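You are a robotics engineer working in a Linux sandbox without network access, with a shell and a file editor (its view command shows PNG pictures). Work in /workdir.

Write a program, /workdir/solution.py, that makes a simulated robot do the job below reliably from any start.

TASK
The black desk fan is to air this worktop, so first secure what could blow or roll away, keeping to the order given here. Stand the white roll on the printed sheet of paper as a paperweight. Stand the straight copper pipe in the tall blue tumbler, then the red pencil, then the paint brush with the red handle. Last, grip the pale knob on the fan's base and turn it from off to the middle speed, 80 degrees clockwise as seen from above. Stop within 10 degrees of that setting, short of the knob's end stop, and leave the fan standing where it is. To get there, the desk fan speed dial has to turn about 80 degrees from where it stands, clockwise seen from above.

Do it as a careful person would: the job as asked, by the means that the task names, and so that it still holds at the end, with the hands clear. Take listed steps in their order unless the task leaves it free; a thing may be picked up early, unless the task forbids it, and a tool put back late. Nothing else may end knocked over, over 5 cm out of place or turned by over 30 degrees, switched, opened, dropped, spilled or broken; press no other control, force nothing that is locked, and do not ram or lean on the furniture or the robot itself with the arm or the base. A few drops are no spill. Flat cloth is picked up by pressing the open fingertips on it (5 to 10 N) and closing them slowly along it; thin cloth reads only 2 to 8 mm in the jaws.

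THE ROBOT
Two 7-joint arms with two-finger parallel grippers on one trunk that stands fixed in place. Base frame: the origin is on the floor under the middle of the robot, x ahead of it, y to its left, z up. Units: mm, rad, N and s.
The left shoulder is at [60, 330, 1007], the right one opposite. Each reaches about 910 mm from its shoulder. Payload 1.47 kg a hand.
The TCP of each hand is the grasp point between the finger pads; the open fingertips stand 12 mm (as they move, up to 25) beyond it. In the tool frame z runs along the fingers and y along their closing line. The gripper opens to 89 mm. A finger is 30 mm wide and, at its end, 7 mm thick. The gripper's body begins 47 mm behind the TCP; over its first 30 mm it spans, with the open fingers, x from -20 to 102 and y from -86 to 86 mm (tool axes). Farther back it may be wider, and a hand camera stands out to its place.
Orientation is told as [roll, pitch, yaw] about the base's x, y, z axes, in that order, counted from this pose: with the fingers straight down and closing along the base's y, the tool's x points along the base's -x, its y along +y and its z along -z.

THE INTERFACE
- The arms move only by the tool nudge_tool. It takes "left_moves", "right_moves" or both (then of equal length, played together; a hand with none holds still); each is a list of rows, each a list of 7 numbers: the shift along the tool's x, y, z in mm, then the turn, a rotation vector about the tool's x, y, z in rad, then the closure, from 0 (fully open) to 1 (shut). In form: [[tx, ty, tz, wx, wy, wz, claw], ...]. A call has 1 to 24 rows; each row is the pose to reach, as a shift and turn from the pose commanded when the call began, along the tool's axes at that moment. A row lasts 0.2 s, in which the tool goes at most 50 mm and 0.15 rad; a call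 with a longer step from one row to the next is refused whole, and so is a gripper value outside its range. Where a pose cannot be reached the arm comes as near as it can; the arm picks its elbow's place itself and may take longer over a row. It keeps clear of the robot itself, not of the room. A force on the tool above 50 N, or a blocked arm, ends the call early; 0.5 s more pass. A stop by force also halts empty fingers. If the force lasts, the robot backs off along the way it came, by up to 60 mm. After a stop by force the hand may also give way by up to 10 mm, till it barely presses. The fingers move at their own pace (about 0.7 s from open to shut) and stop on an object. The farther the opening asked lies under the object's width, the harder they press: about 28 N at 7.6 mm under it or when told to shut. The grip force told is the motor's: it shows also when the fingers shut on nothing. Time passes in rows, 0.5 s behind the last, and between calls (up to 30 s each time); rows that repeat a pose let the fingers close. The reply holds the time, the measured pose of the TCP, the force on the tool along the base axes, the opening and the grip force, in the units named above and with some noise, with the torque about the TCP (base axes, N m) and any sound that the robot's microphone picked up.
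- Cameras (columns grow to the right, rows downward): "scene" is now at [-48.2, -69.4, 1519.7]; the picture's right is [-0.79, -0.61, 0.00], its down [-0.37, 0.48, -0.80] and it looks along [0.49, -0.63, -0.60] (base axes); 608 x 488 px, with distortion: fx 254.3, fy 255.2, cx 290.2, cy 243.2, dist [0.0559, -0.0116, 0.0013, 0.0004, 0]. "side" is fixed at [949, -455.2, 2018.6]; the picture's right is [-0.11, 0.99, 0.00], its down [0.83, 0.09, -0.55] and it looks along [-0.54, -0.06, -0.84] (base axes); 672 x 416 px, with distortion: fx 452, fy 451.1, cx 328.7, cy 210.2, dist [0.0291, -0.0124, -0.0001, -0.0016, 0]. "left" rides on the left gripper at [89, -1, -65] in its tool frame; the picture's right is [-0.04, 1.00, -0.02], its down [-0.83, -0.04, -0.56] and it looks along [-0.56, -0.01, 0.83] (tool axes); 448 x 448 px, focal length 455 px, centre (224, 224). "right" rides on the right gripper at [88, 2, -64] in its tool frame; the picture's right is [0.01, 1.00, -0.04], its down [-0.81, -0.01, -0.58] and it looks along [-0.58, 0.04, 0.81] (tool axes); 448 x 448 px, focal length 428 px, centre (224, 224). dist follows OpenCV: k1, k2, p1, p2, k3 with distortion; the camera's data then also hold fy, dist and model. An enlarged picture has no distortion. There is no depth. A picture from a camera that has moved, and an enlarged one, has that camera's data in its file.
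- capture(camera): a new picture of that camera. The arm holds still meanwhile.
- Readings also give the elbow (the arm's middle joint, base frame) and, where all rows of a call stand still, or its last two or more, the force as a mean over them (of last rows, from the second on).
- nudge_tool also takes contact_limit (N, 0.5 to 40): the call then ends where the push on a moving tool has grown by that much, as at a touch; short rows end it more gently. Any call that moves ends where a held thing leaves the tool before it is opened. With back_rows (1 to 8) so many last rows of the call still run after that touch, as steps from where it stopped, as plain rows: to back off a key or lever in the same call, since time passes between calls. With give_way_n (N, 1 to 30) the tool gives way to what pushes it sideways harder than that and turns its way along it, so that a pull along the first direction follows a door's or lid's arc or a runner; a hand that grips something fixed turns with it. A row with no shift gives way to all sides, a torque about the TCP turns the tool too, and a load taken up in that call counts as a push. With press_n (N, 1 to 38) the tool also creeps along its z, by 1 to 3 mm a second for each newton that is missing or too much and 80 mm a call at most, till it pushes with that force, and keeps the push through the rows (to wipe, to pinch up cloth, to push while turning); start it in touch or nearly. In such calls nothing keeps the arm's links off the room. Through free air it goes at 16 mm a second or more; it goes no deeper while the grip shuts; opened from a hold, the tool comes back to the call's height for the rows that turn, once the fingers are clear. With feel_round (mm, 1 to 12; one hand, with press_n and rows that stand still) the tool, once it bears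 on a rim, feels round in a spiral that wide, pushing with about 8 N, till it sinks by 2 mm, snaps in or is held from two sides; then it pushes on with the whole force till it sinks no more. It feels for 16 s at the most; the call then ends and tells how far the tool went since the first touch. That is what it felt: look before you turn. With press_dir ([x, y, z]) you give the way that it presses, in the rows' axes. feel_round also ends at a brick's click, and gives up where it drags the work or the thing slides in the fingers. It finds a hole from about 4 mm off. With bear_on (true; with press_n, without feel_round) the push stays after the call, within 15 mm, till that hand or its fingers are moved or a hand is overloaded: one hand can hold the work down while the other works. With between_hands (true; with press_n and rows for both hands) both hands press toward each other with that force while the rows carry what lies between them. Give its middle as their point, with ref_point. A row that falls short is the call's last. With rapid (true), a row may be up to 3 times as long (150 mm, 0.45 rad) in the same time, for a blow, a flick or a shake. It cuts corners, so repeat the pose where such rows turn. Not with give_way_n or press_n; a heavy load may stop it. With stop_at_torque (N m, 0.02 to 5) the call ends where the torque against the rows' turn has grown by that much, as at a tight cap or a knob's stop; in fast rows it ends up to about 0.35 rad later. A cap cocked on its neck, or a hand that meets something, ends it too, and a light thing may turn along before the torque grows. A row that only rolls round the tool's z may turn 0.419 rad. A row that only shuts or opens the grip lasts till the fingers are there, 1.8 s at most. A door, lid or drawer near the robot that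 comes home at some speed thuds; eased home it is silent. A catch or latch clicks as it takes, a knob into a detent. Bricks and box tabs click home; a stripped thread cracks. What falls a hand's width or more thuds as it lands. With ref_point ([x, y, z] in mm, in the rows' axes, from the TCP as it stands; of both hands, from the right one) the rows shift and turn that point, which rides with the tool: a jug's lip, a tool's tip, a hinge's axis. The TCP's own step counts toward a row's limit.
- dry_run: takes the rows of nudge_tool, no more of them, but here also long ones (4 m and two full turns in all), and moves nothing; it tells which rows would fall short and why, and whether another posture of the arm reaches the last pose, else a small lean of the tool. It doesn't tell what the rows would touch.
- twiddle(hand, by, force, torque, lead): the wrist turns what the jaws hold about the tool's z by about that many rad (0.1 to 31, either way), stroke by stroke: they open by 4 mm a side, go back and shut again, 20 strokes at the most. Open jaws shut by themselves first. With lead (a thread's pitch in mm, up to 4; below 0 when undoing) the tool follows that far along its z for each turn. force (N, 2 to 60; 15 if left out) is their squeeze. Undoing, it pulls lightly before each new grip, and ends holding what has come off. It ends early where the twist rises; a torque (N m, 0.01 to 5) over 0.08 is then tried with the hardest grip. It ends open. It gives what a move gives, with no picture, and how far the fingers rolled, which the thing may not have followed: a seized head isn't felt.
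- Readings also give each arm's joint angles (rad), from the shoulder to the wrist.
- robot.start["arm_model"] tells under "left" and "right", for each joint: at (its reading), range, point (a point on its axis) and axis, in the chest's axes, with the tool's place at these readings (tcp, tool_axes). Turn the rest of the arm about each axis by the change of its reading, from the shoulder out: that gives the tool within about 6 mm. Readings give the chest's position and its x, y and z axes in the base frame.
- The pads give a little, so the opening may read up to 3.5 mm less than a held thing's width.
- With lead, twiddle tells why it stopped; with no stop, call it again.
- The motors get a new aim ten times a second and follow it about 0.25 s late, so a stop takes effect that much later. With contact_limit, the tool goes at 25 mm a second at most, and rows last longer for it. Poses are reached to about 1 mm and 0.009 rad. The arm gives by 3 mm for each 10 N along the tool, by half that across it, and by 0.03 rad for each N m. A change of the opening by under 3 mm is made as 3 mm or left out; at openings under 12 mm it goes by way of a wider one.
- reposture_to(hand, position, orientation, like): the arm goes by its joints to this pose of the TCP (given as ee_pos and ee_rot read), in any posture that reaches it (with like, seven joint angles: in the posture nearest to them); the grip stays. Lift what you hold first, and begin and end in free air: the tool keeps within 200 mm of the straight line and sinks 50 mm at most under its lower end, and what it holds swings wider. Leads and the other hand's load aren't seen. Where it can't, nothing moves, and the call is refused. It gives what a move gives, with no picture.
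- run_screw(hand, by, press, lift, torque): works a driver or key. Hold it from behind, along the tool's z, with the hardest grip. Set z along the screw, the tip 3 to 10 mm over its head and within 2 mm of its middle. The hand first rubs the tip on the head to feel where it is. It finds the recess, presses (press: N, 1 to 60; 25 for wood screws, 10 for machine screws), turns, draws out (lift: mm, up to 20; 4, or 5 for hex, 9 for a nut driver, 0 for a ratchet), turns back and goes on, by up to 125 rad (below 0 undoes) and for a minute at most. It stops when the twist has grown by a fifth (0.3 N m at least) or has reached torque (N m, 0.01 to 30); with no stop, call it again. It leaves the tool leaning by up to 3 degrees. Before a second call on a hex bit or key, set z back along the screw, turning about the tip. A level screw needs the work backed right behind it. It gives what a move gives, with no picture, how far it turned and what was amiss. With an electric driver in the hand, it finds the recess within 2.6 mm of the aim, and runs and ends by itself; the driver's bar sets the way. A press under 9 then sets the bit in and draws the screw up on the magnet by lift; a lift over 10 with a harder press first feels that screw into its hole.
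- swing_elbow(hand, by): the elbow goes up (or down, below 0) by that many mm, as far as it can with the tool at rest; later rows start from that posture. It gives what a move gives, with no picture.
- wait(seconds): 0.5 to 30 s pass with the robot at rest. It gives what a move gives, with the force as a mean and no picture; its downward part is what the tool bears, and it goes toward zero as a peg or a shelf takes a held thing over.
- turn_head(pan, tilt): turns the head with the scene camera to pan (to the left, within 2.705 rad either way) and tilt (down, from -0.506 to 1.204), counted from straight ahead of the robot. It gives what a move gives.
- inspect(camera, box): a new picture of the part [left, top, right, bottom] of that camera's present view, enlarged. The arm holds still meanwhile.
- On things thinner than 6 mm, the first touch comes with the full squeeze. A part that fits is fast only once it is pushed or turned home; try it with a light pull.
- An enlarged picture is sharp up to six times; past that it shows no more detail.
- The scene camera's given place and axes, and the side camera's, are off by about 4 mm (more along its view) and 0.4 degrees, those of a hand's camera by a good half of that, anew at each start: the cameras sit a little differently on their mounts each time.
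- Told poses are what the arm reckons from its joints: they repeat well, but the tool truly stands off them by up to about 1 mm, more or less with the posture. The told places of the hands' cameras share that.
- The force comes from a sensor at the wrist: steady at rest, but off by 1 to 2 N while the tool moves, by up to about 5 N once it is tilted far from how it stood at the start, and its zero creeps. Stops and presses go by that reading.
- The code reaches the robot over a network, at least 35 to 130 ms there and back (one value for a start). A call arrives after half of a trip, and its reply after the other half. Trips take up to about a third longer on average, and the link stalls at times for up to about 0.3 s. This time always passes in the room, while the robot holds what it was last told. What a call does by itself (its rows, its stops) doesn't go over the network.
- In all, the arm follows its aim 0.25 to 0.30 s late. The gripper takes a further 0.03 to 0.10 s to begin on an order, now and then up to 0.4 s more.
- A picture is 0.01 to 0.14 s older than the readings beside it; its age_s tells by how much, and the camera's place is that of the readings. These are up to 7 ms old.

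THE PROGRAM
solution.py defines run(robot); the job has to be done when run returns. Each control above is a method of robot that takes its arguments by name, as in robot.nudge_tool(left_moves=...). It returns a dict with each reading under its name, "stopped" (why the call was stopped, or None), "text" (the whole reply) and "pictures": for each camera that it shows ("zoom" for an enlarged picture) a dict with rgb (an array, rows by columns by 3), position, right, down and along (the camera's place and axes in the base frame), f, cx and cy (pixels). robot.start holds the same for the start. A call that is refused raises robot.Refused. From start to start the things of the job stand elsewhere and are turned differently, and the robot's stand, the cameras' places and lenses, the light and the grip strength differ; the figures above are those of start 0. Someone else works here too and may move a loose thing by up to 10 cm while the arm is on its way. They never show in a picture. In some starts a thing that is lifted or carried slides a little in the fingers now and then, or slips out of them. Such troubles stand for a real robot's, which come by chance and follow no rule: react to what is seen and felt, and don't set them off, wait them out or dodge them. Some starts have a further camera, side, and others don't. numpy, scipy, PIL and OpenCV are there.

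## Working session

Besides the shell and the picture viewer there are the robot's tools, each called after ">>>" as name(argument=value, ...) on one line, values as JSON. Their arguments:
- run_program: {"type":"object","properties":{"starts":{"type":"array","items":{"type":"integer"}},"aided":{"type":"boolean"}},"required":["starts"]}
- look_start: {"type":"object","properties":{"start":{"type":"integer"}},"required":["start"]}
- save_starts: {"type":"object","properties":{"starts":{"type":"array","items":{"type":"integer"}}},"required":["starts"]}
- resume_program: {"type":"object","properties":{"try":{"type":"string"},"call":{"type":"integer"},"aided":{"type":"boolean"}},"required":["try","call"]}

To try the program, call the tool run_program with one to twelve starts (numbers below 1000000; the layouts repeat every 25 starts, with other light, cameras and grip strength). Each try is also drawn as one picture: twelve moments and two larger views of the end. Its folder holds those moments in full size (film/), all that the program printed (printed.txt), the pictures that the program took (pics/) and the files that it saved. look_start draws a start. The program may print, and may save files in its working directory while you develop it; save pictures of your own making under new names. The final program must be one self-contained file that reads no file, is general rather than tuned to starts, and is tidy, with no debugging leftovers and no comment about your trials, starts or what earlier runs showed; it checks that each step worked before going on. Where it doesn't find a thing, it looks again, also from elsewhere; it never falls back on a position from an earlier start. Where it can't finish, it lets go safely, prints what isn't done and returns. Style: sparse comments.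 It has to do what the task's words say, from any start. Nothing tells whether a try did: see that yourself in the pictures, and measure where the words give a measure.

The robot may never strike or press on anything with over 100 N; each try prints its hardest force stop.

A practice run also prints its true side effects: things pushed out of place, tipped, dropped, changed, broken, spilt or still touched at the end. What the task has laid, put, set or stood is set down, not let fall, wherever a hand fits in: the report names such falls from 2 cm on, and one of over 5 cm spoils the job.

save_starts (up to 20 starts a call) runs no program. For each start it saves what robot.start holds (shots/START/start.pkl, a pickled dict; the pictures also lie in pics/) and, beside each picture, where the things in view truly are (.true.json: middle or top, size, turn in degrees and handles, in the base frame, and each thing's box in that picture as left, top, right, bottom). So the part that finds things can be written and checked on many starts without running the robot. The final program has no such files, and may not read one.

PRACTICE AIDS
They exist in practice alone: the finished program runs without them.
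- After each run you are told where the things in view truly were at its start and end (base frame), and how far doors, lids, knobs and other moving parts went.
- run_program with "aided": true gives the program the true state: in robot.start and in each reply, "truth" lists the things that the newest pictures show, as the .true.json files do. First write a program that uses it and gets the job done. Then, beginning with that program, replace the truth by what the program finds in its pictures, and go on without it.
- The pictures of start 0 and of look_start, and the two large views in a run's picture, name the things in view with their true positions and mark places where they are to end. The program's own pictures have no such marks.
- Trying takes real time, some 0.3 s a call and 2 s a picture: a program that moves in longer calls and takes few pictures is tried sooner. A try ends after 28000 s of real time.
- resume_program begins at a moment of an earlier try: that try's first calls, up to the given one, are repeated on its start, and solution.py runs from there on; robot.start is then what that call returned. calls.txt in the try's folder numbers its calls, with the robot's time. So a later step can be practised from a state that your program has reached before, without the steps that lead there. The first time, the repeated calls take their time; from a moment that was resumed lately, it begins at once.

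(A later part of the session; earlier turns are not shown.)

```bash
cd /workdir && cat src/a_geometry.py src/b_body.py src/c_world.py
```

```text
"""Weigh the sheet down, stand pipe, pencil and brush in the tumbler, then set the fan's knob.

Lengths are in mm, angles in rad; poses are 4 x 4 matrices in the base frame.
"""
from contextlib import contextmanager, suppress
from dataclasses import dataclass, replace
from functools import partial
from itertools import product

import cv2
import numpy as np
from scipy import ndimage
from scipy.optimize import least_squares
from scipy.spatial.transform import Rotation

SIDES = ("left", "right")
FULL_GAP = 89.0
UP = np.array([0.0, 0.0, 1.0])
FINGERS_DOWN = np.diag([-1.0, 1.0, -1.0])
rad = np.radians


class Trouble(Exception):
    """A step did not work out."""


class NoWay(Trouble):
    """An arm cannot get where it should."""


class Missing(Trouble):
    """A thing was not found."""


class Refusal(Trouble):
    """The robot refused a call."""


# ---------------------------------------------------------------- geometry

def norm(v):
    return np.linalg.norm(v, axis=-1)


def unit(v):
    v = np.asarray(v, float)
    return v / np.maximum(norm(v), 1e-12)[..., None]


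def turn(vector):
    return Rotation.from_rotvec(vector).as_matrix()


def turn_vector(matrix):
    return Rotation.from_matrix(matrix).as_rotvec()


def heading(angle):
    return np.stack([np.cos(angle), np.sin(angle), np.zeros_like(angle, float)], -1)


def bearing(v):
    return np.arctan2(v[..., 1], v[..., 0])


def wrapped(angle, period=2 * np.pi):
    return (angle + period / 2) % period - period / 2


def pose_of(position, axes=np.eye(3)):
    pose = np.eye(4)
    pose[:3, :3], pose[:3, 3] = axes, position
    return pose


def apply(pose, points):
    return np.asarray(points, float) @ pose[:3, :3].T + pose[:3, 3]


def shifted(pose, by):
    return pose_of(by) @ pose


def turned_about(pose, point, vector):
    axes = turn(vector)
    return pose_of(point - axes @ point, axes) @ pose


def between(a, b, steps):
    """The poses that follow a on the straight way to b."""
    twist = turn_vector(b[:3, :3] @ a[:3, :3].T)
    return [pose_of(a[:3, 3] + (b[:3, 3] - a[:3, 3]) * k, turn(twist * k) @ a[:3, :3])
            for k in np.arange(1, steps + 1) / steps]


def tool_axes(azimuth, tilt, camera_up=False):
    """The fingers lean by tilt from straight down toward azimuth and close on a level line."""
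    axes = turn(UP * azimuth) @ turn([0, -tilt, 0]) @ FINGERS_DOWN
    return axes @ np.diag([-1.0, -1.0, 1.0]) if camera_up else axes


def camera_pose(eye, target, roll=0.0):
    along = unit(target - eye)
    right = unit(np.cross(along, UP))
    return pose_of(eye, np.c_[right, np.cross(along, right), along] @ turn(UP * roll))


def roll_pitch_yaw(axes):
    turned = axes @ FINGERS_DOWN
    yaw = bearing(turned[:, 0])
    rest = turn(-UP * yaw) @ turned
    return [float(np.arctan2(-rest[1, 2], rest[1, 1])), float(np.arctan2(-rest[2, 0], rest[0, 0])), float(yaw)]


def knuckle_angle(gap):
    return np.arcsin((gap / 2 - 9) / 55)


def tip_length(gap):
    """How far the fingertips stand beyond the TCP."""
    return 55 * np.cos(knuckle_angle(gap)) - 30


def box_distance(*outside):
    """Signed distance to a box, from how far a point lies outside it along each axis."""
    return np.sqrt(sum(np.maximum(d, 0) ** 2 for d in outside)) + np.minimum(np.maximum.reduce(outside), 0)
# ---------------------------------------------------------------- the robot's body

# Balls (link, x, y, z, radius) round the upright right arm, from its shoulder; the left is its mirror image.
ARM_BALLS = np.array([
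    [0, 0, 0, -160, 58], [0, 0, 0, -80, 56], [0, 0, 0, 0, 62],
    [1, 0, 80, 0, 58], [1, 0, 82, 60, 56], [1, 0, 75, 115, 56], [1, 0, 0, 110, 56], [1, 0, 0, 170, 52],
    [2, 10, 0, 225, 52], [2, 52, 25, 293, 54], [2, 52, -25, 293, 52],
    [3, 52, -75, 293, 52], [3, 15, -80, 338, 48], [3, -25, -70, 385, 52], [3, -25, 0, 385, 52], [3, -25, 0, 440, 48],
    [4, -25, 0, 490, 48], [4, -25, -45, 540, 42], [4, -25, -68, 590, 40], [4, -25, -62, 635, 45],
    [5, -25, 20, 635, 49], [5, -25, -20, 635, 45], [5, -65, 0, 630, 48], [5, -101, 0, 628, 48], [5, -101, 0, 675, 44],
], float)
TRUNK_BALLS = np.array([[-105, 0, z, 50] for z in range(800, 1450, 70)] + [[-105, 0, 1540, 135]], float)
ELBOW_BALLS = range(8, 20)
FINGER_BALLS = 16


def hand_balls(gap, camera):
    """Balls (x, y, z, radius) round the hand in the tool frame; those of the fingers come last."""
    half, tip, angle = gap / 2, tip_length(gap), knuckle_angle(gap) + 0.455
    middle = [[0, 0, -170, 44], [-40, 0, -114, 22], [-40, 0, -97, 22], [60, 0, -112, 14],
              [*apply(camera, [0, 0, -16]), 21]]
    paired = [[0, 45, -168, 14], [0, 12, -140, 40], [0, 22, -105, 36], [0, 28, -72, 29],
              [0, 35 + 47 * np.sin(angle), -91 + 47 * np.cos(angle), 12],
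              [0, half + 26, tip - 63, 12], [0, half + 11, tip - 48, 11],
              [0, half + 7, tip - 32, 9], [0, half + 7, tip - 18, 9]]
    paired += [[x, half + 3.5, tip - back, 4] for x in (-12, 12) for back in (4, 20, 37)]
    return np.array(middle + [[x, s * y, z, r] for x, y, z, r in paired for s in (-1, 1)])


def ball_gaps(a, a_radii, b, b_radii):
    """For each posture, the least gap between two sets of balls."""
    squares = (a ** 2).sum(-1)[..., None] + (b ** 2).sum(-1)[..., None, :] - 2 * a @ np.swapaxes(b, -1, -2)
    return (np.sqrt(np.maximum(squares, 0)) - a_radii[:, None] - b_radii).min((-1, -2))


class Chain:
    """The kinematics of one arm, for many postures at once."""

    def __init__(self, start, side):
        model = start["arm_model"][side]
        chest = pose_of(start["chest position"], np.array(start["chest axes"]).T)
        self.low, self.high = np.array(model["range"]).T
        self.points = apply(chest, model["point"])
        self.axes = unit(np.array(model["axis"]) @ chest[:3, :3].T)
        upright = self.links(-np.array([model["at"]]))[0]
        self.tool = upright[6] @ chest @ pose_of(model["tcp"], turn(turn_vector(np.array(model["tool_axes"]).T)))
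        self.points = np.array([apply(link, p) for link, p in zip(upright, self.points)])
        self.axes = np.array([link[:3, :3] @ a for link, a in zip(upright, self.axes)])
        self.shoulder = self.points[1]
        self.sense = np.sign(self.axes[0, 2])

    def links(self, q):
        links = np.zeros((len(q), 7, 4, 4))
        axes = turn((q[:, :, None] * self.axes).reshape(-1, 3)).reshape(-1, 7, 3, 3)
        links[..., :3, :3], links[..., 3, 3] = axes, 1
        links[..., :3, 3] = self.points - (axes @ self.points[:, :, None])[..., 0]
        for j in range(1, 7):
            links[:, j] = links[:, j - 1] @ links[:, j]
        return links

    def pose(self, q):
        poses = self.links(np.atleast_2d(q))[:, 6] @ self.tool
        return poses[0] if np.ndim(q) == 1 else poses

    def balls(self, q, on_tool):
        links = self.links(q)
        upright = np.r_[ARM_BALLS[:, 1:4] * [1, self.sense, 1] + self.shoulder, apply(self.tool, on_tool[:, :3])]
        owner = np.r_[ARM_BALLS[:, 0], np.full(len(on_tool), 6)]
        parts = [upright[owner == j] @ links[:, j, :3, :3].transpose(0, 2, 1) + links[:, j, None, :3, 3]
                 for j in range(7)]
        return np.concatenate(parts, 1), np.r_[ARM_BALLS[:, 4], on_tool[:, 3]]

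    def step(self, q, goals):
        links = self.links(q)
        tool = links[:, 6] @ self.tool
        axes = (links[..., :3, :3] @ self.axes[:, :, None])[..., 0]
        points = (links[..., :3, :3] @ self.points[:, :, None])[..., 0] + links[..., :3, 3]
        rates = np.concatenate([np.cross(axes, tool[:, None, :3, 3] - points) / 300, axes], 2)
        miss = np.c_[(goals[:, :3, 3] - tool[:, :3, 3]) / 300,
                     turn_vector(goals[:, :3, :3] @ tool[:, :3, :3].transpose(0, 2, 1))]
        change = (rates @ np.linalg.solve(rates.transpose(0, 2, 1) @ rates + 4e-4 * np.eye(6), miss[..., None]))[..., 0]
        change /= np.maximum(1, np.abs(change).max(1, keepdims=True) / 0.5)
        return np.clip(q + change, self.low + 0.04, self.high - 0.04), norm(miss) * 300

    def solve(self, q, goals, rounds=30):
        """Postures near q that reach the goals, and which of them do."""
        q, miss = np.array(q, float), np.full(len(q), np.inf)
        goals = np.broadcast_to(goals, (len(q), 4, 4))
        for _ in range(rounds):
            todo = miss > 0.3
            if not todo.any():
                break
            q[todo], miss[todo] = self.step(q[todo], goals[todo])
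        return q, miss < 1.0

    def guesses(self, goals, rng):
        """Random elbow-up postures that face the goals."""
        wrist = goals[:, :3, 3] - 240 * goals[:, :3, 2] - self.shoulder
        q = rng.uniform([-0.5, 0, -0.9, 0.9, -2.8, -0.8, -2.8], [0.5, 1.1, 0.9, 1.9, 2.8, 1.6, 2.8], (len(goals), 7))
        cramped = norm(wrist[:, :2]) < 250
        q[cramped, :4] = rng.uniform([-2.5, -1.2, -2.5, 1.8], [2.5, 1.6, 2.5, 2.9], (cramped.sum(), 4))
        q[:, 0] = wrapped(q[:, 0] + self.sense * bearing(wrist))
        return q

    def strain(self, q):
        """A cost for nearing a joint's limit or full stretch."""
        spare = np.minimum(q - self.low, self.high - q)
        return (np.maximum(0, 1 - spare / 0.35) ** 2).sum(-1) * 2 + np.maximum(0, 1 - (q[..., 3] - 0.5) / 0.35) ** 2
# ---------------------------------------------------------------- what is known of the worktop

ROUND = ("roll", "tumbler")
RODS = ("pipe", "pencil", "brush")
USUAL_SIZE = {"roll": [71, 71, 96], "sheet": [208, 147, 0.5], "tumbler": [73, 73, 180],
              "pipe": [120, 14, 14], "pencil": [126, 13, 7], "brush": [220, 51, 17]}
TUMBLER_WALL = 3.5
KNOB_SHARE = 0.081


@dataclass
class Thing:
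    """Its frame lies on the worktop under its middle, x along its length. The fan's lies under the knob."""
    name: str
    pose: np.ndarray
    size: np.ndarray

    @property
    def foot(self):
        return self.pose[:3, 3]

    @property
    def middle(self):
        return apply(self.pose, [0, 0, self.size[2] / 2])

    @property
    def yaw(self):
        return bearing(self.pose[:3, 0])

    @property
    def upright(self):
        return self.pose[2, 2] > 0.9

    def at(self, foot, yaw):
        return replace(self, pose=pose_of(foot, turn(UP * yaw)))

    def corners(self):
        if self.name in ROUND:
            ring = heading(np.linspace(0, 2 * np.pi, 40, endpoint=False)) / 2
        else:
            ring = np.array([[-1, -1, 0], [1, -1, 0], [1, 1, 0], [-1, 1, 0]]) / 2
        return apply(self.pose, np.r_[ring, ring + UP] * self.size)

    def footprint(self):
        return apply(self.pose, [[x, y, 0] for x, y in product(np.linspace(-0.5, 0.5, 7), (-0.4, 0.4))] * self.size)

    def balls(self):
        length, width, height = self.size
        if self.name in ROUND:
            centres = [[x * width / 5, y * width / 5, z * height] for x, y, z in product((-1, 1), (-1, 1), (0.25, 0.5, 0.8))]
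            radii = np.full(len(centres), height / 4)
        else:
            radii = np.linspace(width / 2, height * 0.7, 8)
            centres = [[x, 0, height / 2] for x in np.linspace(radii[0] / 2 - length / 2, length / 2 - 6, 8)]
        return np.c_[apply(self.pose, centres), radii]

    def distance(self, points):
        x, y, z = np.moveaxis((points - self.foot) @ self.pose[:3, :3], -1, 0)
        length, width, height = self.size
        if self.name == "fan":
            return fan_distance(x / height, y / height, z / height) * height
        if self.name == "knob":
            return box_distance(np.hypot(x, y) - 1.1 * width, z - height)
        if self.name == "tumbler":
            return box_distance(np.abs(np.hypot(x, y) - (width - TUMBLER_WALL) / 2) - TUMBLER_WALL / 2, z - height)
        if self.name == "roll":
            return box_distance(np.hypot(x, y) - width / 2, np.abs(z - height / 2) - height / 2)
        return box_distance(np.abs(x) - length / 2, np.abs(y) - width / 2, z - height)


def fan_distance(x, y, z):
    """Distance to base, column, motor and guard in units of the fan's height; the fan faces along x."""
    off_axis = np.hypot(y, z - 0.665)
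    return np.minimum.reduce([
        box_distance(np.hypot(x + 0.16, y) - 0.26, z - 0.04),
        box_distance(np.hypot(x + 0.15, y) - 0.055, z - 0.6),
        box_distance(off_axis - 0.15, np.abs(x + 0.3) - 0.15),
        box_distance(off_axis - 0.335, np.abs(x + 0.07) - 0.02),
        box_distance(off_axis - 0.215, np.abs(x + 0.07)) - 0.11])


def knob_of(fan):
    """The knob's frame lies on its pedestal, x along its ridge."""
    width = KNOB_SHARE * fan.size[2]
    return Thing("knob", shifted(fan.pose, 1.13 * width * UP), width * np.array([1, 1, 0.81]))


class Worktop:
    """A grid over the worktop: its extent, where it is bare, and the other things that stand on it."""
    CELL = 10.0

    def __init__(self, level, points, plain):
        self.origin = np.r_[points[:, :2].min(0) - 150, level]
        cells = np.round(self.cells(points)).astype(int)
        shape, flat = tuple(cells.max(0)[:2] + 15), np.abs(points[:, 2] - level) < 30

        def count(chosen):
            return np.bincount(np.ravel_multi_index(cells[chosen, :2].T, shape), minlength=np.prod(shape)).reshape(shape)

        heights = np.zeros(shape)
        np.maximum.at(heights, tuple(cells[:, :2].T), points[:, 2] - level)
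        heights = ndimage.grey_opening(heights, 3)
        self.heights = heights * (heights > 50)
        self.seen = ndimage.binary_opening(ndimage.binary_closing(count(flat) > 0), iterations=2)
        self.littered = count(flat & ~plain) > 0.3 * count(flat)
        extent = ndimage.binary_fill_holes(ndimage.binary_closing(self.seen | (self.heights > 0), iterations=6))
        self.inland = (ndimage.distance_transform_edt(extent) - ndimage.distance_transform_edt(~extent)) * self.CELL
        self.points = np.dstack([*np.indices(shape), np.zeros(shape)]) * self.CELL + self.origin
        self.free = self.bare = None
        self.discount([])

    def cells(self, points):
        return (points - self.origin) / self.CELL

    def discount(self, things):
        """Take out what belongs to things that have a model of their own."""
        for thing in things:
            self.littered[thing.distance(self.points) < 25] = False
            if thing.name == "fan":
                self.heights[thing.distance(self.points + self.heights[..., None] * UP) < 60] = 0
            elif thing.name in ROUND:
                self.heights[(thing.distance(self.points) < 35) & (self.heights < thing.size[2] + 50)] = 0
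        empty = (np.arange(50) * self.CELL > self.heights[..., None]) | (self.heights[..., None] == 0)
        self.free = (ndimage.distance_transform_edt(empty) - 0.5) * self.CELL
        self.bare = ndimage.distance_transform_edt(self.seen & ~self.littered & (self.heights == 0)) * self.CELL

    def sample(self, grid, points, beyond=0.0):
        cells = np.moveaxis(self.cells(np.atleast_2d(points)), -1, 0)[:grid.ndim]
        return ndimage.map_coordinates(grid, cells, float, order=1, cval=beyond).reshape(points.shape[:-1])


class World:
    def __init__(self, shoulders):
        self.shoulders = shoulders
        self.level = None
        self.things = {}
        self.leads = {}
        self.worktop = None

    def reach(self, points):
        return np.minimum(*[norm(points - shoulder) for shoulder in self.shoulders])

    def inland(self, points):
        """How far each point lies within the worktop's edge."""
        return self.worktop.sample(self.worktop.inland, points, -500.0)

    def distance(self, points, skip=()):
        distances = [thing.distance(points) for name, thing in self.things.items() if name not in (*skip, "sheet")]
        return np.minimum.reduce(distances + [self.worktop.sample(self.worktop.free, points, 500.0)])

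    def spare(self, points, skip=()):
        """How much bare worktop there is round each point."""
        distances = [thing.distance(points) for name, thing in self.things.items() if name not in skip]
        return np.minimum.reduce(distances + [self.worktop.sample(self.worktop.bare, points)])

    def spots(self, radius, skip=()):
        points = self.worktop.points.reshape(-1, 3) * [1, 1, 0] + self.level * UP
        return points[self.spare(points, skip) > radius]
```

```bash
cd /workdir && cat src/d_motion.py src/e_stereo.py
```

```text
# ---------------------------------------------------------------- moving an arm

PARKED = np.array([0, -0.35, 0, 0.6, 0, 1.2, 0])
JOINT_WEIGHTS = np.array([1, 1, 0.7, 0.7, 0.4, 0.4, 0.2])
TRAVEL_ROOM = 25.0
UNSEEN_TOP = 1440.0
TOUCH = 4.0
EMPTY_GAP = 4.0


class Picture:
    def __init__(self, data):
        self.rgb, self.f = np.asarray(data["rgb"], np.uint8), data["f"]
        self.eye = np.asarray(data["position"], float)
        self.axes = turn(turn_vector(np.c_[data["right"], data["down"], data["along"]]))
        self.lens = np.array([[self.f, 0, data["cx"] - 0.5], [0, self.f, data["cy"] - 0.5], [0, 0, 1]])
        self.shape = self.rgb.shape[:2]
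        self.hidden = np.zeros(self.shape, np.uint8)
        self.grey = None

    def pixels(self):
        return np.indices(self.shape)[::-1].reshape(2, -1).T

    def depth(self, points):
        return (points - self.eye) @ self.axes[:, 2]

    def project(self, points):
        seen = (points - self.eye) @ self.axes @ self.lens.T
        return seen[..., :2] / np.maximum(seen[..., 2:], 1)

    def shows(self, points, border=0):
        pixels = self.project(points)
        inside = (pixels >= border) & (pixels < np.array(self.shape[::-1]) - 1 - border)
        return inside.all(-1) & (self.depth(points) > 20)

    def rays(self, pixels):
        return np.c_[pixels, np.ones(len(pixels))] @ np.linalg.inv(self.lens).T @ self.axes.T

    def on_level(self, pixels, level):
        rays = self.rays(pixels)
        return self.eye + rays * (level - self.eye[2]) / np.minimum(rays[:, 2:], -1e-3)

    def cover(self, points):
        """The mask of the points' convex hull."""
        hull = cv2.convexHull(np.round(self.project(points) * 8).astype(np.int32))
        return cv2.fillConvexPoly(np.zeros(self.shape, np.uint8), hull, 1, shift=3)

    def hide(self, centres, radii):
        shell = unit([d for d in product((-1, 0, 1), repeat=3) if any(d)])
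        for centre, radius in zip(centres, radii):
            if self.depth(centre) > radius + 25:
                self.hidden |= self.cover(centre + shell * radius * 1.15)

    def balance(self, world):
        """Take the worktop's grey from this picture, if enough of it shows."""
        pixels = self.pixels()[::37]
        points = self.on_level(pixels, world.level)
        between_ = self.eye + np.linspace(0.3, 1, 12)[:, None, None] * (points - self.eye)
        bare = (world.spare(points) > 5) & (world.distance(between_).min(0) > 10) & (self.hidden.ravel()[::37] == 0)
        if bare.mean() > 0.06:
            self.grey = np.median(self.rgb.reshape(-1, 3)[::37][bare], 0).astype(np.float32) + 0.1
        return bare.mean() > 0.06


class Body:
    def __init__(self, robot):
        self.robot, self.readings, self.rng = robot, dict(robot.start), np.random.default_rng(0)
        chains = [Chain(robot.start, side) for side in SIDES]
        self.world = World([chain.shoulder for chain in chains])
        self.arms = [Arm(self, side, chain) for side, chain in zip(SIDES, chains)]

    def call(self, control, **arguments):
        try:
            reply = getattr(self.robot, control)(**arguments)
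        except self.robot.Refused as refusal:
            raise Refusal(f"{control} was refused: {refusal}") from None
        self.readings.update(reply)
        return reply

    def approach(self, ways, gap, skip=(), extras=0.0):
        """Bring an arm to the last pose of the cheapest of the ways listed for it; returns the arm and the way's index."""
        options = []
        for arm, own in ways.items():
            costs, postures = arm.track(own, gap, skip)
            options += [(cost, arm, k, postures[k]) for k, cost in enumerate(costs + extras) if np.isfinite(cost)]
        for _, arm, k, posture in sorted(options, key=lambda option: option[0])[:9:4]:
            with suppress(NoWay):
                arm.go(posture, gap)
                return arm, k
        raise NoWay("no arm gets there")


def joint_distance(a, b):
    return norm((a - b) * JOINT_WEIGHTS)


class Router:
    """Joins two postures by straight ways of the joints. A load stays low and over the worktop, within the leeway."""

    def __init__(self, arm, goal, leeway):
        self.arm, self.world, self.ends = arm, arm.world, np.array([arm.q, goal])
        room, strays = self.measure(self.ends)
        self.end_room, self.most_stray = room - 1.5, strays.max(0) + leeway

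    def measure(self, q):
        """For each posture its clearance, and how far the hand's load is toward the worktop's edge and up."""
        arm, room = self.arm, self.arm.room(q, self.arm.gap, self.arm.load, other_q=None)
        if self.world.level is None:
            return room, np.zeros((len(q), 2))
        held = arm.load.balls() if arm.load else np.array([[0, 0, 10, 30.0]])
        centres, radii = arm.chain.balls(q, np.r_[hand_balls(arm.gap, arm.camera), held])
        middle = centres[:, -len(held):].mean(1)
        strays = np.maximum(np.c_[-self.world.inland(middle), middle[:, 2] - self.world.level], [-90, 0])
        return np.minimum(room, (centres[..., 2] - radii)[:, 7:].min(1) - self.world.level), strays

    def fits(self, q):
        """Away from the way's ends, more clearance is wanted."""
        room, strays = self.measure(q)
        wanted = (self.end_room + 15 * joint_distance(q[:, None], self.ends)).min(1)
        return (room >= np.minimum(wanted, TRAVEL_ROOM)) & (strays <= self.most_stray).all(1)

    def clear(self, a, b):
        q = np.linspace(a, b, int(np.abs(a - b).max() / 0.035) + 2)
        return self.fits(q[::6]).all() and self.fits(q).all()

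    def extend(self, paths, via):
        for k in sorted({0, np.argmin([joint_distance(path[-1], via) for path in paths])}):
            if self.clear(paths[k][-1], via):
                paths.append(paths[k] + [via])
                return True
        return False

    def shorten(self, path):
        if len(path) == 1:
            return []
        k = next(k for k in reversed(range(len(path))) if k == 1 or self.clear(path[0], path[k]))
        return [path[k]] + self.shorten(path[k:])

    def route(self):
        (start, goal), chain, rng = self.ends, self.arm.chain, self.arm.rng
        if self.clear(start, goal):
            return [goal]
        out, back = [[start]], [[goal]]
        for spread in (0.15, 0.3, 0.6, 0.2, 1.0, 0.4):
            vias = rng.dirichlet([0.7, 0.7, 2 * spread], 300) @ [start, goal, PARKED] + rng.normal(0, spread, (300, 7))
            vias = np.clip(vias, chain.low + 0.15, chain.high - 0.15)
            vias = vias[self.fits(vias) & (vias[:, 3] > 0.55)]
            for via in vias[np.argsort(joint_distance(vias[:, None], self.ends).sum(1))][:80]:
                if self.extend(out, via) & self.extend(back, via):
                    return self.shorten(out[-1] + back[-1][-2::-1])
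        return []


class Arm:
    def __init__(self, body, side, chain):
        self.body, self.world, self.rng, self.side, self.chain = body, body.world, body.rng, side, chain
        picture = Picture(body.readings["pictures"][side])
        self.camera = np.linalg.inv(self.pose) @ pose_of(picture.eye, picture.axes)
        self.frame = picture.shape
        self.mount_error = None
        self.grey = np.full(3, 85, np.float32)
        self.closure = 0.0
        self.load = None

    def reading(self, name):
        return np.array(self.body.readings[f"{self.side}_{name}"], float)

    @property
    def q(self):
        return self.reading("joint angles")

    @property
    def gap(self):
        return float(self.reading("finger_gap"))

    @property
    def pose(self):
        axes = Rotation.from_euler("xyz", self.reading("ee_rot")).as_matrix() @ FINGERS_DOWN
        return pose_of(self.reading("ee_pos"), axes)

    @property
    def other(self):
        return next(arm for arm in self.body.arms if arm is not self)

    def balls(self, q=None):
        centres, radii = self.chain.balls(np.atleast_2d(self.q if q is None else q), hand_balls(self.gap, self.camera))
        return centres[0], radii

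    def room(self, q, gap, load=None, skip=(), other_q=PARKED):
        """For each posture, the least clearance beyond the safety margins. The hand may touch the skipped things."""
        hand = hand_balls(gap, self.camera)
        centres, radii = self.chain.balls(q, hand if load is None else np.r_[hand, load.balls()])
        links, bare = len(ARM_BALLS), len(ARM_BALLS) + len(hand)
        margins = np.zeros(len(radii))
        margins[:links], margins[links:bare - FINGER_BALLS] = 14, 4
        loose = 14 * np.isin(np.arange(len(radii)), ELBOW_BALLS)
        if self.world.level is None:
            x, y, _ = self.chain.shoulder
            off_trunk = np.hypot(centres[..., 0] - x, np.maximum(np.abs(centres[..., 1]) - abs(y), 0))
            outer = (np.maximum(centres[..., 2] - UNSEEN_TOP, 270 - off_trunk) - radii - margins).min(1)
        else:
            over = (centres[..., 2] - self.world.level - radii - margins)[:, 7:bare].min(1) + 2
            distances = np.c_[self.world.distance(centres[:, :links]), self.world.distance(centres[:, links:], skip)]
            outer = np.minimum((distances - radii - margins - loose)[:, 3:].min(1), over * 10)

        def gaps(a, b):
            return ball_gaps(centres[:, a], radii[a], centres[:, b], radii[b])

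        own = np.minimum(gaps(slice(18, None), slice(0, 8)), gaps(slice(links, None), slice(8, 17)))
        rest, rest_radii = self.other.balls(other_q)
        rest = ball_gaps(centres, radii, np.r_[rest, TRUNK_BALLS[:, :3]], np.r_[rest_radii, TRUNK_BALLS[:, 3]])
        return np.minimum.reduce([outer, 5 * (own - 5), rest - 15])

    def postures(self, goals, gap, load=None, skip=(), tries=10):
        """Clear postures for a list of tool poses: the index of the pose, the posture and its clearance."""
        goals = np.reshape(goals, (-1, 4, 4))
        wrists = goals[:, :3, 3] - 247 * goals[:, :3, 2]
        index = np.repeat(np.flatnonzero(norm(wrists - self.chain.shoulder) < 722), tries)
        if not len(index):
            return index, np.zeros((0, 7)), np.zeros(0)
        guesses = self.chain.guesses(goals[index], self.rng)
        guesses[::tries] = self.q
        q, reached = self.chain.solve(guesses, goals[index])
        room = np.full(len(q), -1.0)
        if reached.any():
            room[reached] = self.room(q[reached], gap, load, skip)
        return index[room >= 0], q[room >= 0], room[room >= 0]

    def track(self, ways, gap, skip=(), tries=10):
        """For each series of tool poses: its cost (inf if it can't be followed) and the posture at its last pose."""
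        ways = np.asarray(ways)
        costs, postures = np.full(len(ways), np.inf), np.zeros((len(ways), 7))
        index, q, room = self.postures(ways[:, 0], gap, None, skip, tries)
        strain = self.chain.strain(q)
        for k in range(1, ways.shape[1]):
            if not len(index):
                break
            onward, reached = self.chain.solve(q, ways[index, k], 8)
            stride = np.abs(onward - q).max(1)
            room = np.minimum(room, self.room(onward, gap, None, skip))
            strain = np.maximum(strain, self.chain.strain(onward) + 3 * stride ** 2)
            good = reached & (room >= 0) & (stride < 0.6)
            index, q, room, strain = index[good], onward[good], room[good], strain[good]
        efforts = strain + self.effort(q, room)
        for k in np.argsort(-efforts):
            costs[index[k]], postures[index[k]] = efforts[k], q[k]
        return costs, postures

    def swing(self, goal, splits=4):
        """Go straight by the joints, in legs that keep the tool near its chord."""
        poses = self.chain.pose(np.linspace(self.q, goal, 13))
        way = poses[:, :3, 3]
        bulge, sag = norm(way - np.linspace(way[0], way[-1], 13)).max(), way[[0, -1], 2].min() - way[:, 2].min()
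        if bulge < 130 and sag < 30:
            with suppress(Refusal):
                reply = self.body.call("reposture_to", hand=self.side, position=way[-1].tolist(),
                                       orientation=roll_pitch_yaw(poses[-1, :3, :3]), like=goal.tolist())
                if reply["stopped"]:
                    raise Trouble(f"the arm was stopped: {reply['stopped']}")
                return
        if not splits:
            raise NoWay("the arm finds no way")
        for leg in ((self.q + goal) / 2, goal):
            self.swing(leg, splits - 1)

    def travel(self, goal):
        for leeway in (45, 150, np.inf) if self.load else (np.inf,):
            route = Router(self, goal, leeway).route()
            for q in route:
                self.swing(q)
            if route:
                return
        raise NoWay("no clear way for the arm")

    def park(self):
        if norm(self.pose[:3, 3] - self.chain.pose(PARKED)[:3, 3]) > 20:
            self.travel(PARKED)

    def go(self, goal, gap):
        self.other.park()
        if not self.load and abs(self.gap - gap) > 3:
            self.jaws(gap)
        self.travel(goal)

    def rise(self):
        """Draw the arm up over its shoulder before anything has been seen."""
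        raised = PARKED.copy()
        raised[0], raised[6] = self.chain.sense * bearing(self.pose[:3, 3] - self.chain.shoulder), 0.8 * self.q[6]
        self.swing(raised)
        self.swing(PARKED)

    def follow(self, poses, **options):
        """Pass through the poses, one row each; tells why the arm stopped early."""
        for first in range(0, len(poses), 24):
            part = np.array(poses[first:first + 24])
            rows = [[*map(float, step[:3, 3]), *map(float, turn_vector(step[:3, :3])), self.closure]
                    for step in np.linalg.inv(self.pose) @ part]
            stopped = self.body.call("nudge_tool", **{f"{self.side}_moves": rows}, **options)["stopped"]
            if stopped or norm(self.pose[:3, 3] - part[-1, :3, 3]) > 8:
                return stopped or "it fell short"
        return None

    def line(self, *goals, pace=25.0, **options):
        poses = [self.pose]
        for goal in goals:
            angle = norm(turn_vector(goal[:3, :3] @ poses[-1][:3, :3].T))
            poses += between(poses[-1], goal, int(max(norm((goal - poses[-1])[:3, 3]) / pace, angle / 0.1)) + 1)
        return self.follow(poses[1:], **options)

    def move(self, *goals, **options):
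        stopped = self.line(*goals, **options)
        if stopped:
            raise Trouble(f"the hand was stopped: {stopped}")

    def feel(self, *goals, pace=5.0):
        """Move gently; tells why the arm stopped early, as at a touch."""
        return self.line(*goals, pace=pace, contact_limit=TOUCH)

    def lower(self, goal, doubt):
        """Sink till something is touched, slowly near the goal; tells how far over it the hand stopped."""
        if not self.feel(shifted(goal, doubt * UP)):
            self.feel(shifted(goal, -doubt * UP), pace=1.2)
        return self.pose[2, 3] - goal[2, 3]

    @contextmanager
    def leaving_by(self, *poses):
        try:
            yield
        finally:
            self.line(*poses, pace=15)

    def jaws(self, gap):
        self.closure = float(np.clip(1 - gap / FULL_GAP, 0, 1))
        self.body.call("nudge_tool", **{f"{self.side}_moves": [[0, 0, 0, 0, 0, 0, self.closure]] * 3})

    def forget_load(self):
        """The load is gone from the hand: expect it on the worktop below."""
        thing, self.load = replace(self.load, pose=self.pose @ self.load.pose), None
        self.world.things[thing.name] = thing.at([*thing.middle[:2], self.world.level], thing.yaw)

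    def check_load(self):
        if self.gap < EMPTY_GAP:
            raise Trouble(f"the {self.load.name} slipped out of the fingers")

    def picture(self, zoom=1):
        if zoom == 1:
            data = self.body.call("capture", camera=self.side)["pictures"][self.side]
        else:
            box = [int(size * (1 + sign / zoom) / 2) for sign in (-1, 1) for size in self.frame[::-1]]
            data = self.body.call("inspect", camera=self.side, box=box)["pictures"]["zoom"]
        picture = Picture(data)
        if self.mount_error is not None:
            picture.eye = picture.eye + picture.axes[:, :2] @ self.mount_error
        for arm in self.body.arms:
            picture.hide(*arm.balls())
        picture.hide(TRUNK_BALLS[:, :3], TRUNK_BALLS[:, 3])
        for sign in (-1, 1):
            finger = product((-18, 18), sign * (self.gap / 2 + np.array([-1.5, 9])), tip_length(self.gap) + np.array([2.5, -40]))
            picture.hidden |= picture.cover(apply(self.pose, list(finger)))
        if self.load:
            picture.hidden |= picture.cover(apply(self.pose, self.load.corners()))
        picture.grey = self.grey
        if self.world.worktop and picture.balance(self.world):
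            self.grey = picture.grey
        return picture

    def aim(self, camera):
        """The tool pose that gives the hand's camera that pose."""
        return camera @ np.linalg.inv(self.camera)

    def effort(self, q, room):
        return 2 * (1 - np.minimum(room, 20) / 20) ** 2 + 0.15 * joint_distance(q, self.q)
# ---------------------------------------------------------------- depth from pairs of pictures

def stereo_depth(a, b, nearest=190.0):
    """The depth of each pixel of a, or nan."""
    x = unit(b.eye - a.eye)
    y = unit(np.cross(a.axes[:, 2], x))
    axes, f = np.c_[x, y, np.cross(x, y)], a.f
    span = int(f * norm(b.eye - a.eye) / nearest) // 16 * 16 + 16
    rays = a.rays(a.pixels()) @ axes
    flat = f * rays[:, :2] / rays[:, 2:]
    centre = [span, 0] - flat.min(0)
    lens = np.array([[f, 0, centre[0]], [0, f, centre[1]], [0, 0, 1]])
    size = tuple(int(v) + 2 for v in flat.max(0) + centre)
    pair = [cv2.warpPerspective(cv2.GaussianBlur(p.rgb, (0, 0), 0.7), lens @ axes.T @ p.axes @ np.linalg.inv(p.lens), size)
            for p in (a, b)]
    matcher = cv2.StereoSGBM_create(0, span, 5, P1=300, P2=2400, disp12MaxDiff=1, preFilterCap=63, uniquenessRatio=8,
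                                    speckleWindowSize=40, speckleRange=1, mode=cv2.STEREO_SGBM_MODE_HH)
    columns, rows = np.round(flat + centre).astype(int).T
    disparity = matcher.compute(*pair)[rows, columns] / 16
    return f * norm(b.eye - a.eye) / np.where(disparity > 1, disparity, np.nan) / rays[:, 2]


def cloud_of(pictures):
    """The points on which both other pictures agree with the middle one, and their colours."""
    before, middle, after = pictures
    first, second = stereo_depth(middle, before), stereo_depth(middle, after)
    good = (np.abs(first - second) < 0.025 * first) & (middle.hidden.ravel() == 0)
    points = middle.eye + middle.rays(middle.pixels()) * (first + second)[:, None] / 2
    return points[good], middle.rgb.reshape(-1, 3)[good]
```

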